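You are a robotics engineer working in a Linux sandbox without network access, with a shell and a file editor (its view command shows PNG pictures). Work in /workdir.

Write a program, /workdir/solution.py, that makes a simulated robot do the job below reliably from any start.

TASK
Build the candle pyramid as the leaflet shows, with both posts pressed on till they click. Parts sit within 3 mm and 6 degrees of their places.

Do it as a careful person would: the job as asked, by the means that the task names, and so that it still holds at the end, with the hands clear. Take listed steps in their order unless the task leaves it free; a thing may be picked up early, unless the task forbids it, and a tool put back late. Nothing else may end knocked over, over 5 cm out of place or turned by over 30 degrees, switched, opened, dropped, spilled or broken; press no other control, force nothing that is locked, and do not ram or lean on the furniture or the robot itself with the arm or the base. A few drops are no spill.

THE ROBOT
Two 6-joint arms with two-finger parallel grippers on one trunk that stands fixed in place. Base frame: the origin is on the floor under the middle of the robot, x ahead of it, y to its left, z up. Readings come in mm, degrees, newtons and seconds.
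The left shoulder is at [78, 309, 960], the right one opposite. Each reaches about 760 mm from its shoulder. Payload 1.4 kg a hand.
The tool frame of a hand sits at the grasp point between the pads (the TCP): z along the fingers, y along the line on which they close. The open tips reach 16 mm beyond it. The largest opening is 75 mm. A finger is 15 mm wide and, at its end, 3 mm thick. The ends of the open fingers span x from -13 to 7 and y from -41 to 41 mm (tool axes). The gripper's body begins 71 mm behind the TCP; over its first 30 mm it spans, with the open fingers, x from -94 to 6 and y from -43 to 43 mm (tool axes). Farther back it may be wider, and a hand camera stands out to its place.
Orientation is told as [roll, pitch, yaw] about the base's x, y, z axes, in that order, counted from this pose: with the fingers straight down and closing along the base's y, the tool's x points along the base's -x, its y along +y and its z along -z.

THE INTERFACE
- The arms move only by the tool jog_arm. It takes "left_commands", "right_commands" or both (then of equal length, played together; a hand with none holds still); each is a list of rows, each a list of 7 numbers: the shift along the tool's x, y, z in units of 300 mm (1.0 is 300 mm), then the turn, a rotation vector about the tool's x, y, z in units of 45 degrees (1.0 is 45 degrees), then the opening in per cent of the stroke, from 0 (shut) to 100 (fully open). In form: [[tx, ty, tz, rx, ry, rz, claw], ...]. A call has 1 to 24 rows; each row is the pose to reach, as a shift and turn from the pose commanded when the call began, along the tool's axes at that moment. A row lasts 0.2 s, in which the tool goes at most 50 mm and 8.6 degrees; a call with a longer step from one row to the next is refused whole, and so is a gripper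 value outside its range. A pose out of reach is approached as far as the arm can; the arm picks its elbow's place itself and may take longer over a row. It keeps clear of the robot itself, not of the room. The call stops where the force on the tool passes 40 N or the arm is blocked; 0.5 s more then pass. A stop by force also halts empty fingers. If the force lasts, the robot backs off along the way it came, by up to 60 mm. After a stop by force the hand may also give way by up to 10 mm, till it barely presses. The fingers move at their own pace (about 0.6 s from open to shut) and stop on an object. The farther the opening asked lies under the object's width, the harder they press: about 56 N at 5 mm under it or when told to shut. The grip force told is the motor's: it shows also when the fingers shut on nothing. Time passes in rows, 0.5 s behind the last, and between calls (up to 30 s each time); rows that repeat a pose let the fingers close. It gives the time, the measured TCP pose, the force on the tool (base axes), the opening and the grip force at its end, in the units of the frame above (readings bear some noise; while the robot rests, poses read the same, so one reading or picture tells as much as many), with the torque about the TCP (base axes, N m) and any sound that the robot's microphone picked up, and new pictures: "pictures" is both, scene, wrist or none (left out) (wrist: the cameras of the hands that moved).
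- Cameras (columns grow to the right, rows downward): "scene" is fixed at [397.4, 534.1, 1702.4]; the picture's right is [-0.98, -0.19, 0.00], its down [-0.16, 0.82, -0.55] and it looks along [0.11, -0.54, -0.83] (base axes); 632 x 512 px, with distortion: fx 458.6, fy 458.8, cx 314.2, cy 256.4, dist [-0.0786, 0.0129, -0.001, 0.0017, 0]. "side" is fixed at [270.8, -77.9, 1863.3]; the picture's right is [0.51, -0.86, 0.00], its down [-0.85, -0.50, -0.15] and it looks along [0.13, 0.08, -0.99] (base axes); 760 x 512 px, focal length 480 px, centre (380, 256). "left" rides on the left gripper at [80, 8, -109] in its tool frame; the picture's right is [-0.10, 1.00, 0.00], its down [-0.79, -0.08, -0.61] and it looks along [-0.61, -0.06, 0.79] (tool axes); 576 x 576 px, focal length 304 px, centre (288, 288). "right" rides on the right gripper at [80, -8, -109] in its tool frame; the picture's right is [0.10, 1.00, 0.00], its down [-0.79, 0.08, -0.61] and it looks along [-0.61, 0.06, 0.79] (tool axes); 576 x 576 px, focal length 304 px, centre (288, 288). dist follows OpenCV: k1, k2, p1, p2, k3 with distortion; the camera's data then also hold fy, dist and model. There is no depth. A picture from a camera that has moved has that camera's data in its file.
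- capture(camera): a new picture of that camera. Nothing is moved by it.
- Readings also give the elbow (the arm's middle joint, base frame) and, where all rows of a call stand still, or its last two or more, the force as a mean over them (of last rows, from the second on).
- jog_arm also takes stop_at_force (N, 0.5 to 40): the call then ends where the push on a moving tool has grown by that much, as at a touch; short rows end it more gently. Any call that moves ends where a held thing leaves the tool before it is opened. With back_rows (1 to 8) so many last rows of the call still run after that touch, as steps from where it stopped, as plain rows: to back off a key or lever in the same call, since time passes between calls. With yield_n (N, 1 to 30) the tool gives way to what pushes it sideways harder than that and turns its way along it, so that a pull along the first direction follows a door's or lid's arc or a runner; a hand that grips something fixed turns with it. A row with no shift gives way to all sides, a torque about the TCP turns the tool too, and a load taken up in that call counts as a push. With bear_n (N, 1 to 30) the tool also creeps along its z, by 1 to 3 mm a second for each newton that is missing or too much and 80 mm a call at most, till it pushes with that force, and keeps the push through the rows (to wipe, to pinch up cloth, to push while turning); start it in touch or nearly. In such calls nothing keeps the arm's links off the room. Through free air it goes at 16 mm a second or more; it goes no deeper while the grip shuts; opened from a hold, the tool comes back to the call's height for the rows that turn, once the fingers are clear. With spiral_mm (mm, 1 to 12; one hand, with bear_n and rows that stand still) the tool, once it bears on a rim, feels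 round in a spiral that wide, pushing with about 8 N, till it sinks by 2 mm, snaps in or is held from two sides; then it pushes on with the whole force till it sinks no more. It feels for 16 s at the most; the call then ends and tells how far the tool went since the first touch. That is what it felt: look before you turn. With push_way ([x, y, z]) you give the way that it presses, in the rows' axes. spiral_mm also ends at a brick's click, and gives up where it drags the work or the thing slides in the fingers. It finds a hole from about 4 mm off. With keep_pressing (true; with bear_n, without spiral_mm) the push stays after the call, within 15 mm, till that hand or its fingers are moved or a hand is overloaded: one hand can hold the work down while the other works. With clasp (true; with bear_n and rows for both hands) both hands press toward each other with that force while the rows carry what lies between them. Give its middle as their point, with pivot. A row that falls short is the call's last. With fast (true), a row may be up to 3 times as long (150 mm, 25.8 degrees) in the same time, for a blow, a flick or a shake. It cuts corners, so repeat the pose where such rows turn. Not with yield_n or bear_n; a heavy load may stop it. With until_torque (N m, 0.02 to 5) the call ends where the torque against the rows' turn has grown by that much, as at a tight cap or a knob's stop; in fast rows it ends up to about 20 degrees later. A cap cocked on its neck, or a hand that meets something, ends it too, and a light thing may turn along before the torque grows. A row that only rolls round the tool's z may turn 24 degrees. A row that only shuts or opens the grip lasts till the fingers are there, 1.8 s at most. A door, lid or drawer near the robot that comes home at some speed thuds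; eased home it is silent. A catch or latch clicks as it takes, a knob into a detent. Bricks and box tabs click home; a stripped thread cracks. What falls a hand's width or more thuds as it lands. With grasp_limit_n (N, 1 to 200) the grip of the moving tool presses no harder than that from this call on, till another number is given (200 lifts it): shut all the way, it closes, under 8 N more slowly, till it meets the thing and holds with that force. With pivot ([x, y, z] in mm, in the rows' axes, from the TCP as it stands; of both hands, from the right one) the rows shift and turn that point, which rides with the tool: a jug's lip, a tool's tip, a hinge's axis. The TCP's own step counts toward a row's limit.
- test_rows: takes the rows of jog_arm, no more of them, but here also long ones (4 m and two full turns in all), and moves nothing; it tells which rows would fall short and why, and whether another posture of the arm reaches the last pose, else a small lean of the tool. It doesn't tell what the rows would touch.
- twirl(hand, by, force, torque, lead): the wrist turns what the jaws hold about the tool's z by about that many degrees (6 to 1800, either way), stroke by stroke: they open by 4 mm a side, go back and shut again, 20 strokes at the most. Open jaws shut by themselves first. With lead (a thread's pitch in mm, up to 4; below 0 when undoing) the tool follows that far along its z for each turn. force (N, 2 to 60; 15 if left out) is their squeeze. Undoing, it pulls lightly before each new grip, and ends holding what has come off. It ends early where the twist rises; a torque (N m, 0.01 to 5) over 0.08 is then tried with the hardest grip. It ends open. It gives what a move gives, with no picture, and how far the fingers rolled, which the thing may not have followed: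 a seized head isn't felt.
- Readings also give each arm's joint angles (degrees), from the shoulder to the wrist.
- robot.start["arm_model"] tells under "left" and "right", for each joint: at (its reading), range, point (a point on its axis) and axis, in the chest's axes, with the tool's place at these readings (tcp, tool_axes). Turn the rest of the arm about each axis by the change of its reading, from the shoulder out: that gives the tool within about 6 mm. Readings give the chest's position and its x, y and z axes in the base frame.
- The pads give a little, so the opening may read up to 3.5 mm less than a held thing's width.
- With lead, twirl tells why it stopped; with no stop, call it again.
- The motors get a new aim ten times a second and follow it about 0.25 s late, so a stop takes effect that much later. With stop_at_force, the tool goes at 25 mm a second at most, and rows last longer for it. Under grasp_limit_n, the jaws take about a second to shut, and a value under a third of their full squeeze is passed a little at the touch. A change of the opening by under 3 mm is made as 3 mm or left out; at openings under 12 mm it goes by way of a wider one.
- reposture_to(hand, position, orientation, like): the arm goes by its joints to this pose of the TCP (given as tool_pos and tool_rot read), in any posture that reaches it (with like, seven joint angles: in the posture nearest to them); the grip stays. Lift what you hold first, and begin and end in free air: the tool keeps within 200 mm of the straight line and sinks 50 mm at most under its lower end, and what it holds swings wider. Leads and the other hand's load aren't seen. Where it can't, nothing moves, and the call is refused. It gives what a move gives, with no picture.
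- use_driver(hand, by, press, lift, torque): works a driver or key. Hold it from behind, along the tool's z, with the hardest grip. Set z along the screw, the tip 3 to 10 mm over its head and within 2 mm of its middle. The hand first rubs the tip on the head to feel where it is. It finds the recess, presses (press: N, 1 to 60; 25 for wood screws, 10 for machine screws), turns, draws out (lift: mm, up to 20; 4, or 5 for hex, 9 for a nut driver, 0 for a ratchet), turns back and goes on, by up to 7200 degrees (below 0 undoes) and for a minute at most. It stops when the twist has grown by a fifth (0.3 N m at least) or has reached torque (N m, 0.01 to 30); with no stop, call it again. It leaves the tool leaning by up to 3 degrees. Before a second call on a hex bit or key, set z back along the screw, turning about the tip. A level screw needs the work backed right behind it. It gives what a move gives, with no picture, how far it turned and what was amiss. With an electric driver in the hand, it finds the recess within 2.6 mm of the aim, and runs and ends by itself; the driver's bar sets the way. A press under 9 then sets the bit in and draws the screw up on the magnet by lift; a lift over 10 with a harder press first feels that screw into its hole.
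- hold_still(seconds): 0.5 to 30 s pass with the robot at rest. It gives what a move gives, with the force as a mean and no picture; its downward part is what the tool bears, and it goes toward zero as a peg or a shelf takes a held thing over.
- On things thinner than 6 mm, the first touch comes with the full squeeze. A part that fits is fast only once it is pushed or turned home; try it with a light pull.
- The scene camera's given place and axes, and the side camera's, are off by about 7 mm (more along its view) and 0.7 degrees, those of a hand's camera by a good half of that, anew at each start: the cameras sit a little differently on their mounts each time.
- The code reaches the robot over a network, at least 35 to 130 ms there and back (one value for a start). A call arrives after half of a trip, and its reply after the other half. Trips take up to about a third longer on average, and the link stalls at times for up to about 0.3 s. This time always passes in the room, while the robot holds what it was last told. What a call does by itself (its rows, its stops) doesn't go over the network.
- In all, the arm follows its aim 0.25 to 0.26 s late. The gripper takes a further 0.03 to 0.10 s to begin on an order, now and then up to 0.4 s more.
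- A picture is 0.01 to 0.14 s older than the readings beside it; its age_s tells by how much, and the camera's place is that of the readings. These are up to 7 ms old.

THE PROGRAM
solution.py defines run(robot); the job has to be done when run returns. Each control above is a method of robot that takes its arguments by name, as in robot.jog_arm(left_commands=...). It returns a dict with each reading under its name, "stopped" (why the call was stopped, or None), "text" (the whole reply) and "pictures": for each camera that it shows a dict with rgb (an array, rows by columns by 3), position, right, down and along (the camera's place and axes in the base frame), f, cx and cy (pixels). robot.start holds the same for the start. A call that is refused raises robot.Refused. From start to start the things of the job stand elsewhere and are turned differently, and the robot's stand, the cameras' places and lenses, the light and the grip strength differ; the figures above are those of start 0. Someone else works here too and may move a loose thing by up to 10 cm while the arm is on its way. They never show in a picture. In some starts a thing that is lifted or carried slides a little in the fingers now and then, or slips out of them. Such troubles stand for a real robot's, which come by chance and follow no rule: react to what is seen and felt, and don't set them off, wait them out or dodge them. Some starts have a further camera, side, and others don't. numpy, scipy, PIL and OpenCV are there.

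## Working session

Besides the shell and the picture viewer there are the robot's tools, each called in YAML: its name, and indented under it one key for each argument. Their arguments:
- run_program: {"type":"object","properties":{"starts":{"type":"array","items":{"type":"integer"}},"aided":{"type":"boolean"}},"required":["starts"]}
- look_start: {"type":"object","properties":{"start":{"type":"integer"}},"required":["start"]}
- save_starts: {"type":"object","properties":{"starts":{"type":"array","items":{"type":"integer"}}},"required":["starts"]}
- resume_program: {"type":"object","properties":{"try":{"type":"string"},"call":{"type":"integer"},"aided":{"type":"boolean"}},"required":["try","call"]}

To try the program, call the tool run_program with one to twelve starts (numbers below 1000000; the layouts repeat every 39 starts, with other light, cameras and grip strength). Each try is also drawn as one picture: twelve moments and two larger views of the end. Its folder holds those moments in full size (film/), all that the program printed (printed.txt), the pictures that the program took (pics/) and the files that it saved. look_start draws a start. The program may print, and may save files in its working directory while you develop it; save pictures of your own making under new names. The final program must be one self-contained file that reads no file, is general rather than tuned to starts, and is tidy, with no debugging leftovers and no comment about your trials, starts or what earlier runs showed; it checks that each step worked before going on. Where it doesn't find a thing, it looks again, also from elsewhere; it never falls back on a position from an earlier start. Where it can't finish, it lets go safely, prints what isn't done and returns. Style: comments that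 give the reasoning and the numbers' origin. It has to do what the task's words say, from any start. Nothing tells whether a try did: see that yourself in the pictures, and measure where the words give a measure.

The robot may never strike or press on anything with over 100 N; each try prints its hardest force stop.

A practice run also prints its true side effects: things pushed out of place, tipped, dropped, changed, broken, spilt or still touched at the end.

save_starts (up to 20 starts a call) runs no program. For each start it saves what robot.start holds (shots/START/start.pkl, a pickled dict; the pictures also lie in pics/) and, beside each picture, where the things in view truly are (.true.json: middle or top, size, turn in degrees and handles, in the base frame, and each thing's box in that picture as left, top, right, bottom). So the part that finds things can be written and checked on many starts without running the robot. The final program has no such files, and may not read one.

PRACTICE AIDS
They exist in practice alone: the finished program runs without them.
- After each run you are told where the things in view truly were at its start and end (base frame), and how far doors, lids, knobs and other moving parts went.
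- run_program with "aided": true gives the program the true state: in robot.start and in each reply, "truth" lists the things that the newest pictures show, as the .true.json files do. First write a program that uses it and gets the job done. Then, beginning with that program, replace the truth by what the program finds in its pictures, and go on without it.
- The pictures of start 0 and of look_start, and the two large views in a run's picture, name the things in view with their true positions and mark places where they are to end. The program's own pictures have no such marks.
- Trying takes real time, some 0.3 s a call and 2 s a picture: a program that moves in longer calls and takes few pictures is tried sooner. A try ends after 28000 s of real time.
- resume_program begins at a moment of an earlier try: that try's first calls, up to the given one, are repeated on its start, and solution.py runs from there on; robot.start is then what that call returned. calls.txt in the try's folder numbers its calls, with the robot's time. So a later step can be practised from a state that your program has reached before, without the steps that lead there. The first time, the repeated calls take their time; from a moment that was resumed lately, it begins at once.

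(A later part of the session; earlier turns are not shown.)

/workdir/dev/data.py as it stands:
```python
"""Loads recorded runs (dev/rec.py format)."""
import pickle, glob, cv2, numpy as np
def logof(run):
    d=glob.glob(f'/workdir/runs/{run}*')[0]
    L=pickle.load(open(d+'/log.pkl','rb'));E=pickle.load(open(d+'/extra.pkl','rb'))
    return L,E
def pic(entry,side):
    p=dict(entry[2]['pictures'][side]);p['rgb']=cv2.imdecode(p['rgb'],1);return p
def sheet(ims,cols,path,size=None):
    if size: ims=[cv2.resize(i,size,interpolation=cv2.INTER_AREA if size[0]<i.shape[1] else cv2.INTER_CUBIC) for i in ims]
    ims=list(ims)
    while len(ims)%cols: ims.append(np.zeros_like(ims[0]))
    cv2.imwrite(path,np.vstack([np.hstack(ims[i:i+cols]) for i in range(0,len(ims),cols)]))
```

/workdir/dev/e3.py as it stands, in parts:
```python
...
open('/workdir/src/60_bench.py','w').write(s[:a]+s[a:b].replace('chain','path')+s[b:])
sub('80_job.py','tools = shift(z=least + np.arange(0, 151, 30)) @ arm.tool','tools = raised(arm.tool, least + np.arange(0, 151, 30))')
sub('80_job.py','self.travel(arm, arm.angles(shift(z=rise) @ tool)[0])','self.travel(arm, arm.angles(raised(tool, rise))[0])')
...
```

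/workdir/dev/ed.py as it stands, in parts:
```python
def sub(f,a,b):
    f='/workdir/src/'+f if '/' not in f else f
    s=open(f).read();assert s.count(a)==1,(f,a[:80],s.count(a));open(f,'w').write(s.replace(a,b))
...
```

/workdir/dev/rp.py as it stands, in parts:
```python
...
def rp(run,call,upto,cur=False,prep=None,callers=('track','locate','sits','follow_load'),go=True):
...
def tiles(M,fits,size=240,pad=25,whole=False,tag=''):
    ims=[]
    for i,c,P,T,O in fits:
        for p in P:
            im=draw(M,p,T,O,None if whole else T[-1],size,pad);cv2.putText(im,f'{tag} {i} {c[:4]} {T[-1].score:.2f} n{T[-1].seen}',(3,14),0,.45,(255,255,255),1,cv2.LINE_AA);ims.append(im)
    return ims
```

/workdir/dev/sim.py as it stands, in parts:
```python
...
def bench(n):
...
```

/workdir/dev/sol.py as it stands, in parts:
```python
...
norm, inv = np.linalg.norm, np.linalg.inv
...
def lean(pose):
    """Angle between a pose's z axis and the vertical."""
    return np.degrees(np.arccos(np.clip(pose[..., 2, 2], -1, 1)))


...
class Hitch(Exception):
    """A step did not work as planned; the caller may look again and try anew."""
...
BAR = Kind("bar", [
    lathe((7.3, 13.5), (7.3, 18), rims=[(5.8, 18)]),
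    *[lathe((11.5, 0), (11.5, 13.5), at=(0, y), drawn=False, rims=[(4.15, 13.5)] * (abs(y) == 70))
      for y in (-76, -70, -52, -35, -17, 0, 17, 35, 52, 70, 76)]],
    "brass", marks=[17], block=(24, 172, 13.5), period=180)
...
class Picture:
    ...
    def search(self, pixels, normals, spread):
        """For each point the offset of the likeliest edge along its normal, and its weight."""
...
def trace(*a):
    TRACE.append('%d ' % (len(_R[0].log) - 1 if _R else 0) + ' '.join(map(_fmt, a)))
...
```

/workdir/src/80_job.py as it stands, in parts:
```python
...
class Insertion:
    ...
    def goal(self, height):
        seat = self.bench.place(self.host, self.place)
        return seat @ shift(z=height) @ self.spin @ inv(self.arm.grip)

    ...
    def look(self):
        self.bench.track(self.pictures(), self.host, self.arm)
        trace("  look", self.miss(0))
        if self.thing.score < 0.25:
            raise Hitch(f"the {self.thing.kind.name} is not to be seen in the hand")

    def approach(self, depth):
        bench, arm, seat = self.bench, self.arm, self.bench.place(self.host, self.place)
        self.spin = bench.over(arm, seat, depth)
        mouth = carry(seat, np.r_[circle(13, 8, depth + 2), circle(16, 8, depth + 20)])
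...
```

```bash
cd /workdir; cat src/10_poses.py src/20_arm.py
```

```text
from contextlib import suppress
from copy import copy
from itertools import chain, islice, product

import cv2
import numpy as np
from scipy.ndimage import distance_transform_edt
from scipy.optimize import least_squares
from scipy.sparse.csgraph import dijkstra
from scipy.spatial.distance import cdist
from scipy.spatial.transform import Rotation

# --------------------------------------------------------------------------------------------
# Poses are 4 x 4 matrices in mm; angles are in degrees. Most helpers also take stacks of them.
# --------------------------------------------------------------------------------------------

norm, inv = np.linalg.norm, np.linalg.inv


def shift(x=0.0, y=0.0, z=0.0):
    place = np.stack(np.broadcast_arrays(x, y, z), -1)
    pose = np.tile(np.eye(4), place.shape[:-1] + (1, 1))
    pose[..., :3, 3] = place
    return pose


def turn(axis, degrees):
    i, j = {"x": (1, 2), "y": (2, 0), "z": (0, 1)}[axis]
    angle = np.radians(degrees)
    pose = np.tile(np.eye(4), np.shape(angle) + (1, 1))
    pose[..., i, i] = pose[..., j, j] = np.cos(angle)
    pose[..., j, i], pose[..., i, j] = np.sin(angle), -np.sin(angle)
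    return pose


def carry(pose, points):
    """Points given in the frame of a pose, in the frame that the pose is given in."""
    return np.asarray(points) @ np.swapaxes(pose[..., :3, :3], -1, -2) + (
        pose[..., None, :3, 3] if pose.ndim > 2 else pose[:3, 3])


def nudged(pose, step, centre):
    """The pose after a shift (step[:3]) and a turn (rotation vector step[3:]) about a centre."""
    move = shift(*(centre + step[:3]))
    move[:3, :3] = Rotation.from_rotvec(step[3:], degrees=True).as_matrix()
    return move @ shift(*-centre) @ pose


def gap(start, end, centre):
    """The step that nudged() needs to get from one pose to another."""
    move = end @ inv(start)
    return np.r_[carry(move, centre) - centre,
                 Rotation.from_matrix(move[:3, :3]).as_rotvec(degrees=True)]


def bearing(vector):
    return np.degrees(np.arctan2(vector[..., 1], vector[..., 0]))


def lean(pose):
    """Angle between a pose's z axis and the vertical."""
    return np.degrees(np.arccos(np.clip(pose[..., 2, 2], -1, 1)))


def circle(radius, count, height=0.0):
    angle = np.arange(count) * 2 * np.pi / count
    return np.c_[radius * np.cos(angle), radius * np.sin(angle), np.full(count, height)]


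FINGERS_DOWN = turn("y", 180)


def hand_pose(place, yaw, tilt):
    """A tool pose whose fingers close level and point ahead of straight down by tilt."""
    return shift(*place) @ turn("z", yaw) @ turn("y", -np.asarray(tilt)) @ FINGERS_DOWN


# --------------------------------------------------------------------------------------------
# The arms
# --------------------------------------------------------------------------------------------

# Link lengths and joint ranges are those of robot.start["arm_model"]; the ranges are cut by the
# few degrees that an aim has to lie ahead of a joint, and so that the elbow never locks straight.
WRIST_TO_TOOL = turn("y", 90) @ shift(44, 0, 166.3)
UPPER_ARM, FOREARM = 264.0, np.hypot(245, 60)
LOWEST = np.array([-140, -80, 30, -84, 7, -113])
HIGHEST = np.array([165, 110, 168, 84, 173, 113])
# Per joint, in degrees: how far the aim must lead before friction lets the link go, and how far
# the motor, whose angle is what is read, runs ahead of the link in the gears' play.
FRICTION = np.array([0.5, 1.35, 1.1, 1.2, 0.92, 0.75])
BALANCE = np.array([0, -0.15, -0.4, 0, 0, 0])  # the middle of that band, against the arm's weight
PLAY = np.array([0.25, 0.08, 0.04, 0.06, 0.06, 0.08])
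TRAIL = np.array([0.35, 0, 0.4, 1, 1, 0.85])  # rows by which the joints trail the shoulder
SAG = np.array([0.7, 0.35, 0.45])  # degrees that the lifting joints give with the arm stretched out
STIFFNESS = np.array([80, 80, 80, 10, 10, 10])  # N m per radian, from torque readings against lead
STROKE = 75.0
# One stage of a run-in, about 8.5 mm down, and the joints that steer it: shoulder and wrist.
RUN_IN = np.array([0, 1.1, 0, -0.8, 0.6, 0.4])
SHOULDER, PLUMB, STEERING, TURNING = np.array([[0, 1, 0, 0, 0, 0], [0, 1, 0, 1, 0, 0],
                                               [0, 1, 0, 1, 1, 0], [0, 1, 0, 1, 1, 1]])


class Hitch(Exception):
    """A step did not work as planned; the caller may look again and try anew."""


def links(sign, q):
    """Poses of the elbow, the wrist and the tool; sign is 1 for the left arm, -1 for the right."""
    q = np.moveaxis(np.asarray(q, float), -1, 0)
    elbow = (shift(60, 300 * sign, 960) @ turn("z", -sign * q[0]) @ shift(20) @ turn("y", q[1])
             @ shift(z=UPPER_ARM) @ turn("y", q[2] - 90))
    wrist = elbow @ shift(245, 0, 60) @ turn("y", q[3])
    tool = wrist @ shift(74) @ turn("z", sign * (q[4] - 90)) @ turn("x", -sign * q[5])
    return elbow, wrist, tool @ WRIST_TO_TOOL


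def angles(sign, tool):
    """The inverse of links(). A pose that is too far away yields a straight elbow."""
    flange = tool @ inv(WRIST_TO_TOOL)
    centre = flange[..., :3, 3] - [60, 300 * sign, 960]
    swing = bearing(centre)
    flange = turn("z", -swing) @ flange
    pitch = np.arctan2(-flange[..., 2, 0], flange[..., 0, 0])
    sweep = np.degrees(np.arcsin(np.clip(flange[..., 1, 0], -1, 1)))
    rest = turn("z", -sweep) @ turn("y", -np.degrees(pitch)) @ flange
    roll = np.degrees(np.arctan2(rest[..., 2, 1], rest[..., 1, 1]))
    out = np.hypot(centre[..., 0], centre[..., 1]) - 20 - 74 * np.cos(pitch)
    up = centre[..., 2] + 74 * np.sin(pitch)
    bend = np.arccos(np.clip(
        (out ** 2 + up ** 2 - UPPER_ARM ** 2 - FOREARM ** 2) / (2 * UPPER_ARM * FOREARM), -1, 1))
    shoulder = np.degrees(np.arctan2(out, up) - np.arctan2(FOREARM * np.sin(bend),
                                                           UPPER_ARM + FOREARM * np.cos(bend)))
    elbow = np.degrees(bend + np.arctan2(60, 245))
    return np.stack([-sign * swing, shoulder, elbow, np.degrees(pitch) - shoulder - elbow + 90,
                     90 + sign * sweep, -sign * roll], -1)


def joint_errors(flaws, q):
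    """How far the links truly stand from their readings: six zero errors, and a sag of the three
    lifting joints that grows with the reach of the weight they carry."""
    upper, fore, hand = np.moveaxis(np.radians(np.cumsum(q[..., 1:4], -1) - [0, 90, 90]), -1, 0)
    hand = np.cos(hand) * (74 + 70 * np.sin(np.radians(q[..., 4])))
    fore = 1.25 * (245 * np.cos(fore) + 60 * np.sin(fore)) + hand
    upper = 1.6 * UPPER_ARM * np.sin(upper) + fore
    errors = flaws[:6] + np.zeros_like(q)
    errors[..., 1:4] += flaws[6:9] * np.stack([upper / 800, fore / 400, hand / 150], -1)
    return errors


class Arm:
    """One arm. Poses are true ones, as far as the calibration knows; q holds the links' angles as
    the robot counts them, and aim the angles that the motors were last told."""

    def __init__(self, robot, side):
        self.robot, self.side, self.partner = robot, side, None
        self.sign = 1 if side == "left" else -1
        self.flaws, self.trunk = np.r_[np.zeros(6), SAG], np.eye(4)
        self.grey = np.array([0.05, -0.12])  # the table's usual hue, till it has been measured
        self.claw, self.sounds = 100.0, ""
        self.load = self.hold = self.grip = None  # what is held, how, and its pose in the tool frame
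        self.note(robot.start, stopped=True)
        self.astray = True  # whether the robot's own aim may differ from this one
        self.mount = self.given_mount = (inv(links(self.sign, self.aim)[2])
                                         @ camera_pose(robot.start["pictures"][side]))

    def note(self, reply, stopped=False):
        """Takes in the readings. After a stop, the aim is at or near the pose that is read."""
        roll, pitch, yaw = reply[self.side + "_tool_rot"]
        self.note_pose(shift(*reply[self.side + "_tool_pos"]) @ turn("z", yaw) @ turn("y", pitch)
                       @ turn("x", roll) @ FINGERS_DOWN, stopped)
        self.width = reply[self.side + "_width"]
        self.sounds += reply.get("heard", "")

    def note_pose(self, read, stopped=False):
        motors = angles(self.sign, read)
        if stopped:
            self.aim = motors
        self.q = motors - PLAY * np.tanh((self.aim - motors) / 0.4)

    @property
    def tool(self):
        return self.links(self.q)[2]

    def links(self, q):
        return [self.trunk @ link for link in links(self.sign, q + joint_errors(self.flaws, q))]

    def angles(self, tool):
        """Angles that put the tool at a pose, and whether the joints allow them."""
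        true = angles(self.sign, inv(self.trunk) @ tool)
        q = true - joint_errors(self.flaws, true - joint_errors(self.flaws, true))
        return q, ((q > LOWEST) & (q < HIGHEST)).all(-1) & (true[..., 2] > 20)

    def send(self, aims, **options):
        """Plays joint aims as rows, each counted from the aim at the start of its call."""
        for first in range(0, len(aims), 24):
            batch = np.array(aims[first:first + 24])
            steps = inv(links(self.sign, self.aim)[2]) @ links(self.sign, batch)[2]
            turns = Rotation.from_matrix(steps[:, :3, :3]).as_rotvec(degrees=True)
            rows = np.c_[steps[:, :3, 3] / 300, turns / 45, np.full(len(batch), self.claw)]
            try:
                reply = self.robot.jog_arm(**{self.side + "_commands": rows.tolist()}, **options)
            except self.robot.Refused as refusal:
                raise Hitch(f"the {self.side} arm refused a move: {refusal}") from refusal
            self.aim = batch[-1]
            trouble = reply["stopped"] or ("out of reach" in reply["text"] and "out of reach")
            for arm in self, self.partner:  # a stop resets the aims of both
                arm.note(reply, bool(trouble))
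                if trouble or arm.astray:
                    arm.restate()
            if self.load and self.width < 1:
                self.load, trouble = None, f"the {self.load.kind.name} has slipped out"
            if trouble:
                raise Hitch(f"the {self.side} arm stopped: {trouble}")

    def restate(self):
        """Tells the robot the aim outright, as rows alone would carry a difference on for good."""
        pose, self.astray = links(self.sign, self.aim)[2] @ inv(FINGERS_DOWN), True
        with suppress(self.robot.Refused):
            reply = self.robot.reposture_to(
                hand=self.side, position=pose[:3, 3].tolist(), like=np.insert(self.aim, 2, 0).tolist(),
                orientation=Rotation.from_matrix(pose[:3, :3]).as_euler("xyz", degrees=True).tolist())
            self.astray = bool(reply["stopped"])
            self.note(reply, self.astray)

    def rows_between(self, start, end, pace, ahead=0):
        """Steps of at most pace mm; a degree counts as 5.5 mm, as in a row's limits. A long move
        starts and ends gently, so that the soft arm does not swing. Each joint is told its way so
        many rows ahead."""
        count = 1
        while True:
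            parts = np.minimum((np.arange(1, count + 1)[:, None] + ahead) / count, 1)
            path = start + (end - start) * (parts if count < 5 else np.sin(parts * np.pi / 2) ** 2)
            tools = links(self.sign, np.r_[[start], path])[2]
            steps = inv(tools[:-1]) @ tools[1:]
            degrees = max(np.degrees(Rotation.from_matrix(steps[:, :3, :3]).magnitude()).max(),
                          abs(np.diff(np.r_[[start], path], axis=0)).max())
            longest = max(norm(steps[:, :3, 3], axis=1).max(), 5.5 * degrees)
            if longest <= pace:
                return list(path)
            count += 1

    def follow(self, path, pace, rest=0):
        """Moves the links through a list of angles, good to a few mm. Each joint's aim runs ahead
        by most of its friction, and the move first waits for the joints that have to turn back.
        In a fast move the joints that trail the others are also told their way earlier."""
        aims, last, lead = [self.aim], self.q, self.aim - self.q
        for q in path:
            way = np.sign(q - last) * (abs(q - last) > 0.1)
            needed = 0.8 * way * FRICTION + BALANCE
            lead, before = np.where(way * (needed - lead) > 0, needed, lead), lead
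            if len(aims) == 1 and abs(lead - before).max() > 0.6:
                aims += self.rows_between(self.aim, last + lead, 40)
                aims += aims[-1:] * (pace < 20)
            aims += self.rows_between(aims[-1], q + lead, pace, TRAIL * (pace >= 20))
            last = q
        self.send(aims[1:] + aims[-1:] * rest)

    def closest(self, tool):
        """The angles that come closest to a pose, using a part of the reserve that the planned
        limits leave. A degree counts as a mm, so the hand leans before it leaves its way."""
        q, bounds = self.angles(tool)[0], (LOWEST - 3, HIGHEST + 3)
        if (q == np.clip(q, *bounds)).all():
            return q
        best = least_squares(lambda q: gap(self.links(q)[2], tool, tool[:3, 3]),
                             np.clip(q, *bounds), bounds=bounds)
        if norm(best.fun) > 12:
            raise Hitch(f"the {self.side} arm cannot reach along a line")
        return best.x

    def slide(self, goal, pace=10):
        """Goes straight to a pose, by way of postures about 15 mm apart."""
        start = self.tool
        step = gap(start, goal, start[:3, 3])
        count = 1 + int(max(norm(step[:3]) / 15, norm(step[3:]) / 6))
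        self.follow([self.closest(nudged(start, step * part, start[:3, 3]))
                     for part in np.arange(1, count + 1) / count], pace)

    def relax(self):
        """Takes the strain off whatever the hand is holding."""
        self.send(self.rows_between(self.aim, self.q + BALANCE, 25))

    def rates(self, point):
        """Shift of a point (tool frame) and turn of the tool per degree of each joint."""
        tools = self.links(self.q + np.eye(7, 6, -1) / 100)[2]
        return np.transpose([gap(tools[0], t, carry(tools[0], point)) * 100 for t in tools[1:]])

    def before(self, goal, stages, steering=STEERING):
        """The posture from which so many stages of descend() lead to a pose."""
        return self.angles(goal)[0] - stages * RUN_IN * steering

    def wind_up(self, goal, stages, steering):
        self.slide(self.links(self.before(goal, stages, steering))[2], 12)

    def descend(self, goal, point, stages=1, steering=STEERING, newtons=0):
        """Takes the next of the stages that bring a point (tool frame) to its place at a goal pose.

        A joint that turns back has to cross its friction band, whose width is known only to some
        mm at the tool, while one that goes on keeps its lead and follows within about 1 mm. So as
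        few joints as possible steer, each in one direction, and the others are left at rest."""
        weights = np.array([1, 1, 1, 0, 0, 1.2 * steering[5]])  # a degree of yaw is 1.2 mm at a post
        rates = weights[:, None] * self.rates(point) * steering
        error = weights * gap(self.tool, goal, carry(self.tool, point))
        step = np.linalg.solve(rates.T @ rates + 0.06 * np.eye(6), rates.T @ error) / stages
        way = np.sign(step) * (abs(step) > 0.08)
        taut = way * (self.aim - self.q - BALANCE) / FRICTION
        lead = way * FRICTION * np.where((taut > 0.4) & (taut < 1.7), (1 + taut) / 2, 1) + BALANCE
        self.send(np.linspace(self.aim, self.q + step + lead + self.strain(point, newtons), 5)[1:])

    def strain(self, point, newtons):
        """The leads with which a point (tool frame) pushes straight down. The joints are springs of
        unlike stiffness: an aim straight below would fold the wrist and shove the work away."""
        return np.degrees(np.degrees(-newtons * self.rates(point)[2] / 1000) / STIFFNESS)

    def press(self, point, newtons):
        """Pushes down for half a second. The robot ends a hard push as blocked, which does no harm."""
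        rest = self.q + self.strain(point, 2)
        ramp = self.rows_between(rest, self.q + self.strain(point, newtons), 42)
        with suppress(Hitch):
            self.send([rest, *ramp, ramp[-1], ramp[-1], *ramp[-2::-1], rest])

    def set_width(self, width):
        self.claw = float(np.clip(width / STROKE * 100, 0, 100))
        self.send([self.aim])

    def squeeze(self, newtons):
        self.claw = 0.0
        self.send([self.aim] * 2, grasp_limit_n=newtons)


def camera_pose(picture):
    """The camera's pose: x to the picture's right, y down it, z along the view."""
    pose = shift(*picture["position"])
    pose[:3, :3] = Rotation.from_matrix(
        np.transpose([picture["right"], picture["down"], picture["along"]])).as_matrix()
    return pose
```

```bash
cd /workdir; cat src/30_shapes.py; cat dev/build.py exp/full.py
```

```text
# --------------------------------------------------------------------------------------------
# The things' shapes. Sizes are in mm, measured by fitting these outlines to calibrated pictures.
# --------------------------------------------------------------------------------------------

TABLE, TRAY = 740.0, 749.0
# The slab that the arms stand on overhangs the table. Its size is as test_rows tells it.
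SLAB_FRONT, SLAB_LEVELS = 160.0, np.array([795.0, 857.0])


def slab_distance(points):
    x, _, z = np.moveaxis(points, -1, 0)
    return np.hypot(np.maximum(x - SLAB_FRONT, 0), z - np.clip(z, *SLAB_LEVELS))


def behind_slab(points, eyes, margin):
    """Which sight lines pass through the slab, or within a margin before it."""
    ways = eyes - points
    parts = np.clip((SLAB_LEVELS - points[..., 2:]) / (ways[..., 2:] + 1e-9), 0, 1)
    return (points[..., :1] + parts * ways[..., :1] < SLAB_FRONT + margin).any(-1) & (
        points[..., 2] < SLAB_LEVELS[1])


def lathe(*profile, at=(0, 0), rims=(), drawn=True):
    """A turned piece: (radius, height) from the bottom up. Rims are further circles that show,
    such as a bore's mouth. A piece that is not drawn only hides things and is kept clear of."""
    return np.array(profile, float), np.array([*at, 0.0]), rims, drawn


class Kind:
    """A shape, with its z axis up and its origin under it, prepared for drawing its outline.

    marks are heights on the axis around which, out to about patch, the thing shows a colour.
    rests are the leans at which it lies on flat ground, and props typical ones at which it lies
    with one side up on something else."""

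    def __init__(self, name, pieces, colour=None, marks=(), patch=6, rests=(0,), props=(),
                 block=None, period=0, passing=0.5):
        self.name, self.colour, self.marks, self.patch = name, colour, marks, patch
        self.rests, self.props = rests, props
        self.passing = 0.36 if colour == "brass" else passing  # as a score; gleam hides many edges
        self.period = period  # degrees after which the shape repeats about z; 0 if it is round
        cones, flanks, creases = [], [], []
        for profile, at, rims, drawn in pieces:
            for (r0, z0), (r1, z1) in zip(profile, profile[1:]):
                if z1 > z0:
                    slope = (r1 - r0) / (z1 - z0)
                    cones.append((*at[:2], z0, z1, r0, slope))
                    count = drawn * int((z1 - z0) ** 0.75 * 0.8 + 0.3)
                    flanks += [(*at[:2], z0 + rise, r0 + slope * rise, slope)
                               for rise in (np.arange(count) + 0.5) * (z1 - z0) / max(count, 1)]
            sides = np.diff(np.r_[[[0, profile[0, 1]]], profile, [[0, profile[-1, 1]]]], axis=0)
            normals = sides[:, ::-1] * [1, -1] / norm(sides, axis=1)[:, None]
            if drawn:
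                creases += [self.crease(at, *corner, *normals[i:i + 2])
                            for i, corner in enumerate(profile)]
            creases += [self.crease(at, *rim, (0, 1), (0, -1)) for rim in rims]
        if block:
            creases += self.block_edges(np.array(block, float))
        self.cones, self.flanks = np.array(cones), np.reshape(flanks, (-1, 5))
        self.creases = np.concatenate(creases) if creases else np.zeros((0, 4, 3))
        self.height = self.cones[:, 3].max()
        self.radii = self.cones[:, 4] + np.maximum(
            self.cones[:, 5] * (self.cones[:, 3] - self.cones[:, 2]), 0)
        self.radius = (norm(self.cones[:, :2], axis=1) + self.radii).max()
        # Points all over the surface, to keep a carried thing clear of others.
        self.skin = np.concatenate([
            circle(radius, 6 + int(radius / 2.5), z) + (x, y, 0) for x, y, z0, z1, r0, slope in cones
            for z in np.linspace(z0, z1, 2 + int((z1 - z0) / 20))
            for radius in np.arange(r0 + slope * (z - z0), 0, -25)])

    def rise(self, tilt):
        """The origin's height over the ground at a lean."""
        return max(-carry(turn("y", tilt), self.skin)[:, 2].min(), 0)

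    @staticmethod
    def crease(at, radius, height, below, above):
        """Points of a circle, each with its tangent and the normals of the faces that meet there."""
        out, up = circle(1, int(10 * np.sqrt(radius))), np.array([0, 0, 1.0])
        return np.stack([at + radius * out + height * up, np.cross(up, out),
                         below[0] * out + below[1] * up, above[0] * out + above[1] * up], 1)

    @staticmethod
    def block_edges(size):
        edges, axes = [], np.eye(3)
        for i, j, k in ((0, 1, 2), (1, 2, 0), (2, 0, 1)):
            for a, b in ((1, 1), (1, -1), (-1, 1), (-1, -1)):
                middle = (a * axes[j] + b * axes[k] + axes[2]) * size / 2
                edges.append([(middle + axes[i] * size * part, axes[i] * a * b, a * axes[j], b * axes[k])
                              for part in np.linspace(-0.45, 0.45, int(size[i] ** 0.65))])
        return edges

    def outline(self, eye):
        """Points and tangents of the edges that face an eye: creases and the cones' contours."""
        points, tangents, first, second = np.swapaxes(self.creases, 0, 1)
        faces = ((eye - points) * first).sum(1) > 0, ((eye - points) * second).sum(1) > 0
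        convex = (np.cross(first, second) * tangents).sum(1) * np.where(self.period == 180, 0, 1) <= 1e-9
        sharp = (first * second).sum(1) < 0.85
        keep = (faces[0] ^ faces[1]) & convex | faces[0] & faces[1] & sharp
        toward = eye - self.flanks[:, :3]
        radius, slope = self.flanks[:, 3:4], self.flanks[:, 4:5]
        cosine = (radius + slope * toward[:, 2:]) / norm(toward[:, :2], axis=1, keepdims=True)
        grazed = abs(cosine[:, 0]) < 1
        points, tangents = [points[keep]], [tangents[keep]]
        for side in (-1, 1):
            angle = np.radians(bearing(toward)) + side * np.arccos(np.clip(cosine[:, 0], -1, 1))
            out = np.c_[np.cos(angle), np.sin(angle), 0 * angle]
            points.append((self.flanks[:, :3] + radius * out)[grazed])
            tangents.append((slope * out + [0, 0, 1])[grazed])
        return np.concatenate(points), np.concatenate(tangents)


RINGS = [(70, 55), (70, -55), (-70, 55), (-70, -55)]
POST_PEGS = [(0, 70), (0, -70)]
SINGER_PEGS = circle(33, 3)[:, :2]

BASE = Kind("base", [
    lathe((108, 6), (108, 18.7), (105, 22)),
    lathe((15.7, 22), (15.7, 27.5), (2.9, 27.5), (2.9, 40.4), (1.3, 42)),
    *[lathe((15.55, 22), (15.55, 30), at=at, rims=[(12.3, 30)]) for at in RINGS],
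    *[lathe((4, 22), (4, 34.5), (2.5, 36), at=at) for at in POST_PEGS]],
    "brass", marks=[27], patch=13, period=180)
CUP = Kind("cup", [lathe((10.3, 0), (10.3, 9), (17, 11), (17, 13), (9.6, 13), (9.6, 27.3),
                         rims=[(8, 27.3)])],
           "brass", marks=[13], patch=14, rests=(0, 54, 115), props=[28])
SINGER = Kind("singer", [lathe((9.5, 0), (8.8, 28.5), (5, 33.5), (6.8, 37.5), (6.4, 43.5), (8.4, 43.5),
                               (8.4, 44.6), (5.9, 44.6), (5.9, 51.8), rims=[(8.8, 28.5)])],
              "red", marks=[6, 18], patch=9, rests=(0, 90), props=[60],
              passing=0.44)  # its black hat may be lost in shadow
CANDLE = Kind("candle", [lathe((7, 0), (7, 62.5), (2, 72.7)), lathe((1, 72), (1, 78), drawn=False)],
              "brass", marks=[24, 40, 56], rests=(0, 90))
TURNTABLE = Kind("turntable", [
    lathe((50, 1.5), (50, 6.6)), lathe((8.8, 6.6), (8.8, 39.6), rims=[(6.8, 39.6)]),
    *[lathe((2.7, 6.6), (2.7, 14.7), (1.7, 15.7), at=at) for at in SINGER_PEGS]],
    "green", marks=[6], patch=40, props=(12, 28), period=120)
POST = Kind("post", [lathe((9.9, 0), (9.9, 32), (7.5, 35.5), (9.9, 40.5), (7.5, 46.5), (9.9, 50.2),
                           (9.9, 150.3), (3.85, 150.3), (3.85, 167), (1.9, 170))],
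            "wood", marks=[60, 90, 120, 145], rests=(0, 90), props=[12])
BAR = Kind("bar", [
    lathe((7.3, 13.5), (7.3, 18), rims=[(5.8, 18)]),
    *[lathe((11.5, 0), (11.5, 13.5), at=(0, y), drawn=False, rims=[(4.15, 13.5)] * (abs(y) == 70))
      for y in (-76, -70, -52, -35, -17, 0, 17, 35, 52, 70, 76)]],
    "brass", marks=[17], block=(24, 172, 13.5), period=180)
SPINDLE = Kind("spindle", [lathe((2.35, 0), (2.35, 150), (6.8, 150), (6.8, 165.8), (2.2, 165.8),
                                 (2.2, 178.5), (1.1, 180.5))],
               "brass", marks=[158], rests=(0, 88))
FAN = Kind("fan", [lathe((13.7, 11.5), (13.7, 17.3), (8.6, 20.2), (8.6, 35.3), (4.9, 39.6)),
                   lathe((83, 0), (83, 11), drawn=False)], "red", marks=[18, 30], patch=10, props=[10])
# The slender things come standing in or on wooden holders, which stay on the trays.
HOLDERS = {CANDLE: Kind("holder", [lathe((12, 0), (12, 14), drawn=False)]),
           POST: Kind("holder", [lathe((4, 0), (4, 13), drawn=False)]),
           SPINDLE: Kind("holder", [lathe((10.5, 0), (10.5, 40), drawn=False)])}


class Thing:
    def __init__(self, kind, pose):
        self.kind, self.pose = kind, pose
        self.score, self.seen = 0.0, 0  # from the last fit
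        self.host = self.seat = None  # once built in: the thing that it sits on, and where

    def middle(self):
        return carry(self.pose, (0, 0, self.kind.height / 2))

    def extent(self):
        return np.hypot(self.kind.radius, self.kind.height / 2)

    def hides(self, points, eye):
        """Which points' sight lines cut one of the cones, shrunk so that its own edges stay."""
        lengths = norm(eye - points, axis=1, keepdims=True)
        way = (eye - points) / lengths
        close = norm(np.cross(self.middle() - points, way), axis=1) < self.extent()
        if close.any():
            x, y, z0, z1, r0, slope = self.kind.cones.T
            px, py, pz = carry(inv(self.pose), points[close]).T[..., None]
            dx, dy, dz = (way[close] @ self.pose[:3, :3] + 1e-9).T[..., None]
            ends = (z0 + 0.1 - pz) / dz, (z1 - 0.1 - pz) / dz
            enter = np.maximum(np.minimum(*ends), 0.3)
            leave = np.minimum(np.maximum(*ends), lengths[close])
            px, py, r, dr = px - x, py - y, r0 - 0.35 + slope * (pz - z0), slope * dz
            a, b, c = dx * dx + dy * dy - dr * dr, px * dx + py * dy - r * dr, px * px + py * py - r * r
            inside = [(a * s + 2 * b) * s + c < 0
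                      for s in (enter, leave, np.clip(-b / (a + 1e-12), enter, leave))]
            close[close] = (np.any(inside, 0) & (leave > enter)).any(1)
        return close

    def distance(self, points):
        """From points to the thing, its cones taken as cylinders; negative inside."""
        x, y, z0, z1 = self.kind.cones.T[:4]
        px, py, pz = carry(inv(self.pose), points).T[..., None]
        out, beyond = np.hypot(px - x, py - y) - self.kind.radii, np.maximum(z0 - pz, pz - z1)
        return (np.hypot(np.maximum(out, 0), np.maximum(beyond, 0))
                + np.minimum(np.maximum(out, beyond), 0)).min(1)


def hand_spheres(width):
    """Groups of spheres (x, y, z, radius) that fill the hand, in the tool frame: two fingers, the
    body, the wrist and the camera on its stalk. The fingers were measured in side views."""
    finger = []
    for z in (14.5, 9, 2, -7, -18, -31, -46, -62):
        back, radius = [np.interp(z, (-62, -50, -10, 16), sizes)
                        for sizes in ((-90, -66, -30, -7), (13, 12.2, 3.7, 1.5))]
        finger += [(x, width / 2 + radius, z, radius)
                   for x in np.linspace(back + radius, 7 - radius, 4)]
    body = [(x, y, -85, 20) for x in (-77, -44, -11) for y in (-27, 0, 27)]
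    wrist = [(-77, 0, -105, 16)] + [(-44, 0, z, 32) for z in (-115, -145, -175)]
    camera = [(x, 0, -122, 7) for x in (0, 15, 30, 45, 60)] + [(87, 0, -118, 24)]
    return [np.array(group) for group in (finger, np.multiply(finger, (1, -1, 1, 1)), body, wrist, camera)]


def arm_spheres(arm, q, width):
    """The hand's groups, the forearm and the wrist with its motor in the base frame, for one set
    of angles or a stack."""
    elbow, wrist, tool = arm.links(q)
    forearm = np.array([(x, 0, min(x, 60), 42) for x in (0, 50, 100, 150, 200, 245)])
    motors = np.array([(35, 0, 0, 40), (74, 0, 0, 40), (68, 0, 40, 36), (68, 0, 72, 39)])
    return [(carry(frame, group[:, :3]), group[:, 3]) for frame, group in
            zip([tool] * 5 + [elbow, wrist], hand_spheres(width) + [forearm, motors])]
"""build.py dev [exp/file.py] [RUN:CALL] | final | lib: concatenates src/*.py (+ experiment + recorder) into solution.py"""
import sys,glob,os,re
os.chdir('/workdir')
src=''.join(open(f).read() for f in sorted(glob.glob('src/*.py')))
open('dev/sol.py','w').write(src+open('dev/rec.py').read())
a=sys.argv[1:]
if a==['lib']: sys.exit()
if a!=['final']:
    for f in [f for f in a if ':' in f]:
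        import pickle,zlib,base64
        run,n=f.split(':');d=sorted(glob.glob('runs/'+run+'*'),key=len)[0];S=pickle.load(open(d+'/states.pkl','rb'))[int(n)]
        src+='\nSTATE = '+repr(base64.b85encode(S).decode())+'\n';print('resume',d,'at call',pickle.loads(zlib.decompress(S))['call'])
        src=src.replace('builder = Builder(robot)','builder = load_state(robot, STATE)').replace('        builder.prepare()\n','')
    src+=''.join('\n'+open(f).read() for f in a if f.endswith('.py'))+open('dev/rec.py').read()
else: src=re.sub(r'(?m)^ *(trace|checkpoint)\(.*\n','',src).rstrip()+'\n'
open('solution.py','w').write(src)
print(len(src.split('\n')),'lines')
LIMIT = (5000, 4)
```

```bash
cd /workdir; cat > dev/k3.py <<'E'
import glob,re,sys,numpy as np,collections
D=collections.defaultdict(list)
for f in sorted(glob.glob('runs/03[456]_*/trace.txt')):
    k=None
    for l in open(f):
        if ' == ' in l: k=l.split()[2]
        m=re.search(r'  look \[(.*)\]',l)
        if m:
            v=np.array(m.group(1).split(),float);D[k].append((round(float(np.hypot(v[3],v[4])),1),f[5:17],l.split()[0]))
for k,v in D.items(): print(k,len(v),np.percentile([x[0] for x in v],[50,95]),sorted(v)[-4:])
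E
python dev/k3.py; grep -n "HITCH" -B6 runs/036_start238/trace.txt | head -12; cd dev; cat q1.py | head -30
```

```text
cup 413 [1.5 3.9] [(5.6, '035_start197', '105'), (5.8, '035_start232', '91'), (6.5, '035_start169', '347'), (6.7, '035_start232', '167')]
turntable 72 [1.5  2.89] [(3.0, '034_start174', '241'), (3.1, '036_start264', '259'), (3.2, '036_start238', '234'), (3.3, '036_start244', '353')]
singer 213 [1.6 3.2] [(3.9, '036_start259', '328'), (4.1, '035_start172', '348'), (4.3, '036_start259', '357'), (4.4, '035_start223', '376')]
candle 327 [1.5 3.2] [(4.1, '034_start169', '715'), (5.9, '035_start169', '592'), (6.9, '036_start238', '602'), (8.3, '036_start238', '599')]
post 235 [2.2 6.9] [(7.7, '034_start180', '770'), (7.8, '034_start180', '1172'), (7.9, '034_start180', '1157'), (7.9, '034_start180', '740')]
bar 66 [1.55  3.675] [(3.7, '035_start180', '798'), (3.7, '036_start251', '608'), (4.2, '036_start266', '713'), (4.7, '034_start162', '837')]
spindle 194 [1.1  9.27] [(15.0, '034_start169', '1055'), (15.4, '036_start238', '952'), (16.1, '034_start169', '1062'), (19.5, '034_start169', '1058')]
fan 72 [1.4  2.39] [(2.5, '036_start259', '688'), (2.6, '036_start266', '781'), (2.7, '034_start162', '1076'), (3.7, '034_start162', '1014')]
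283-457   look [2.4 2.8 27.9 1.1 -1.4 0.1]
284-458   mouth [2.4 1.4 5.2 0.4 -0.9 -0.1]
285-459   mouth [1.4 1.1 1.9 -0.3 -0.8 -0.2]
286-460   sunk [1.7 -0.1 1.6 -0.2 -0.7 -0.3]
287-461   again [10.6 3.0 -1.5 0.2 -1.9 -0.3]
288-462   relaxed [10.7 3.2 -1.2 0.0 -2.0 -0.3]
289:464 HITCH the pyramid is not where it was
--
554-826   load 0.65 [-0.0 0.0 0.1 -0.2 0.7 0.1] 1
555-826   track 0.60 0.66 [-0.0 0.0 -0.0 -0.0 0.0 0.0]
556-826   look [4.1 1.0 138.6 -1.0 0.7 -1.0]
557-829   load 0.47 [3.8 -0.4 -12.1 -0.4 19.4 0.1] 6
"""q1.py RUN..: all recognition trials of the survey with raw score and plausibility parts"""
from rp import *
import sol
NAMES={'brass candle cup':'cup','pyramid candle':'candle','turntable':'turntable','carol singer':'singer','cross bar':'bar','spindle':'spindle','fan wheel':'fan'}
for run in sys.argv[1:]:
    rows=[]
    def prep(M):
        if not hasattr(M,'pl0'): M.pl0=M.plausible
        def pl(pictures,thing,others):
            patch=np.concatenate([M.circle(thing.kind.patch,12,m) for m in thing.kind.marks])
            ayes,views=M.votes(pictures,M.carry(thing.pose,patch),thing.kind.colour,others)
            around=M.circle(thing.extent()+10,24,M.GROUND_LEVEL)+thing.middle()*(1,1,0)
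            v=[M.votes(pictures,around,c,[thing,*others]) for c in('grey','wood',thing.kind.colour)]
            rows.append((M.R.i,thing.kind.name,thing.middle(),M.lean(thing.pose),thing.score,thing.seen,ayes.sum()/(views.sum()+1),v[0][0].sum()+v[1][0].sum(),v[2][0].sum(),v[0][1].sum(),len(pictures),min(np.linalg.norm(p.pose[:3,3]-thing.middle()) for p in pictures)))
            return M.pl0(pictures,thing,others)
        M.plausible=pl
    S=pickle.load(open(folder(run)+'/states.pkl','rb'))
    M=rp(run,0,min(S)+1,prep=prep,callers=())
    T=M.L[0][2]['truth'];tb=[t for t in T if t['name']=='pyramid base'][0];y=tb['yaw']+90;y+=round((M.bearing(M.B.base.pose[:,0])-y)/180)*180
    G=M.B.base.pose@np.linalg.inv(M.shift(*tb['centre'][:2],740)@M.turn('z',y))
    truth=[(NAMES[t['name']],M.carry(G,t['centre']),t['tilt']) for t in T if t['name'] in NAMES]+[('post',t.middle(),0) for t in M.B.things if t.kind.name=='post']
    pickle.dump((rows,truth),open('/tmp/q1_%s.pkl'%run,'wb'));print(run,len(rows),flush=True)
```

```bash
cd /workdir/dev; python mv.py 036_start238 | head -20; sed -n 268,310p ../runs/036_start238/trace.txt | cut -c1-130; cat > r20.py <<'E'
from rp import *
from data import sheet
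M=rp('036_start238',445,465,callers=('track',))
print([f[0] for f in M.FITS])
F=[f for f in M.FITS if f[0]==457][-1:]+[f for f in M.FITS if f[0]==464]
sheet(tiles(M,F,380,30,whole=True),4,'/workdir/v/x.png')
for i in (457,464): print(i,[(t['centre'],t['yaw']) for t in M.L[i][2].get('truth',[]) if t['name'] in('pyramid base',)])
E
python r20.py
```

```text
442   mouth [3.0 0.4 3.5 0.0 -0.8 -0.2]
443   sunk [4.3 0.2 1.8 0.1 -0.9 -0.2]
444   again [10.9 3.2 0.6 0.6 -2.1 -0.2]
445   relaxed [13.6 3.8 0.3 0.8 -2.4 -0.2]
447   load 0.51 [-0.2 -0.0 0.4 -0.0 0.7 0.0] 2
447   track 0.41 0.47 [0.3 0.0 -0.0 0.0 -0.1 0.0]
447   look [12.9 4.3 14.8 0.6 -2.0 -0.1]
450   load 0.58 [-0.2 0.0 0.1 0.0 0.1 -0.0] 1
450   track 0.57 0.58 [-0.4 -0.1 0.2 0.1 -0.1 -0.0]
450   look [13.1 5.0 22.4 0.7 -1.6 0.0]
454   load 0.56 [0.3 -0.0 -0.4 -0.0 -0.6 0.0] 2
454   track 0.57 0.59 [0.1 0.0 -0.0 0.0 -0.1 0.0]
454   look [-2.2 4.1 33.2 1.5 -1.2 0.4]
457   load 0.53 [0.1 -0.1 -0.1 -0.2 0.1 0.1] 2
457   track 0.55 0.57 [0.2 0.0 -0.2 -0.1 0.3 -0.0]
457   look [2.4 2.8 27.9 1.1 -1.4 0.1]
458   mouth [2.4 1.4 5.2 0.4 -0.9 -0.1]
459   mouth [1.4 1.1 1.9 -0.3 -0.8 -0.2]
460   sunk [1.7 -0.1 1.6 -0.2 -0.7 -0.3]
461   again [10.6 3.0 -1.5 0.2 -1.9 -0.3]
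462   relaxed [10.7 3.2 -1.2 0.0 -2.0 -0.3]
464 HITCH the pyramid is not where it was
499   turn 0.00 3.96
499   track 0.72
507   turn 0 1.71
507   track 0.72
507   sits turntable [-0.1 -0.0 0.3] 0.13 0.78 376
507   sits candle [0.0 0.6 0.9] 0.18 0.69 103
507   sits singer [-0.4 0.2 0.9] 0.19 0.82 337
507   sits singer [0.4 -0.3 0.7] 0.04 0.83 345
507   sits singer [0.0 0.2 0.7] 0.07 0.80 342
507   sits cup [0.5 -0.0 -1.0] 1.22 0.70 258
507   sits cup [-0.9 1.0 -0.6] 2.22 0.65 282
507   sits cup [0.3 -1.3 -1.2] 4.36 0.56 139
507   sits cup [-0.2 1.1 -0.4] 1.16 0.72 247
507   stock fan [-1.8 0.8 1.4] 0.79 512
507   stock post [-0.9 0.6 -0.6] 0.76 968
507   stock post [-0.4 0.2 -0.4] 0.76 965
507   stock spindle [0.2 -0.4 -0.7] 0.70 298
507   stock candle [-0.5 0.4 0.8] 0.70 206
507   stock candle [-0.2 0.5 1.3] 0.72 232
507   stock bar [-0.9 0.6 0.4] 0.77 716
507 == candle call 507
[434, 434, 438, 438, 441, 441, 447, 447, 450, 450, 454, 454, 457, 457, 464, 464]
457 [([460.0, -90.0, 761.0], -90.0)]
464 [([460.0, -90.0, 761.0], -90.0)]
```

View /workdir/v/x.png

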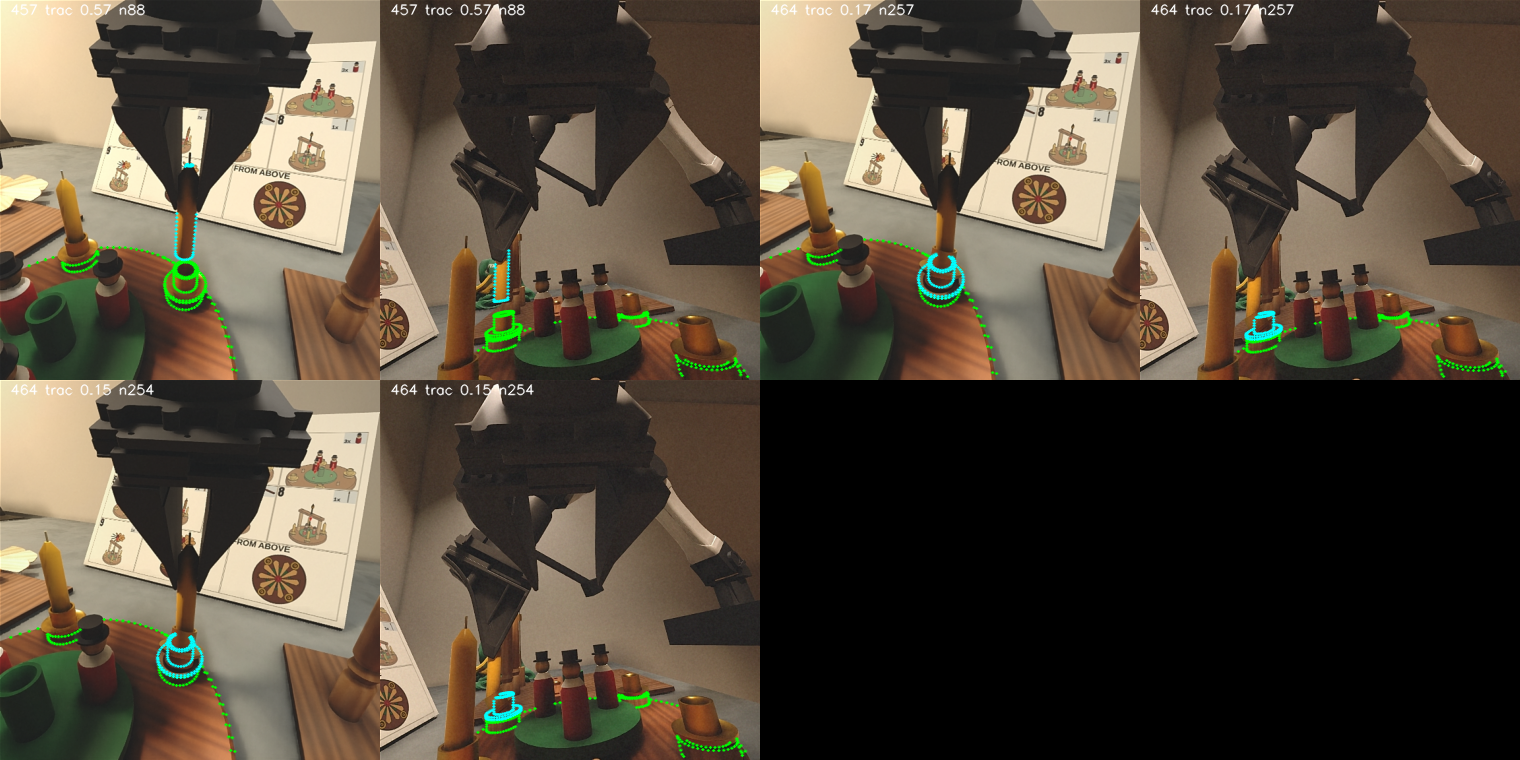

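```bash
cd /workdir/dev; python - <<'E'
from ed import *
sub('80_job.py','''            raise Hitch(f"the {self.thing.kind.name} is not to be seen in the hand")
''','''            raise Hitch(f"the {self.thing.kind.name} is not to be seen in the hand")
        # The room around the hand has been checked for the planned hold only.
        if self.thing.kind is not BAR and lean(inv(self.bench.aimed) @ self.goal(0)) > 14:
            raise Hitch(f"the {self.thing.kind.name} has swung in the fingers")
''')
E
cd ..; python dev/build.py lib; cd dev; timeout 500 python sim.py 3 4 2>&1 | tail -8; cd ..; python dev/build.py dev exp/full.py
```

```text
3 OK [437.  15.] -6 |cup 2 1 1 1 |tur 0 |sin 5 0 1 |can 0 <locate candle seen 48> 0 <locate candle seen 46> 0 0 <locate candle seen 48> |pos 1(32)s15 0(12)s9 |bar 2(24) |spi 2(44) |fan 1(28) <sits fan seen 0> calls 602 cpu 29
4 OK [460. -90.] 0 |cup 1 1 0 1 |tur 0 |sin 9* 3 0 0 |can 0 <locate candle seen 47> 0 <locate candle seen 46> 0 <locate candle seen 47> 0 <locate candle seen 46> |pos 0(20)s10 0(20)s9 |bar 2(20) |spi 1(36) |fan 2(44) <sits fan seen 0> calls 621 cpu 33
2003 lines
```

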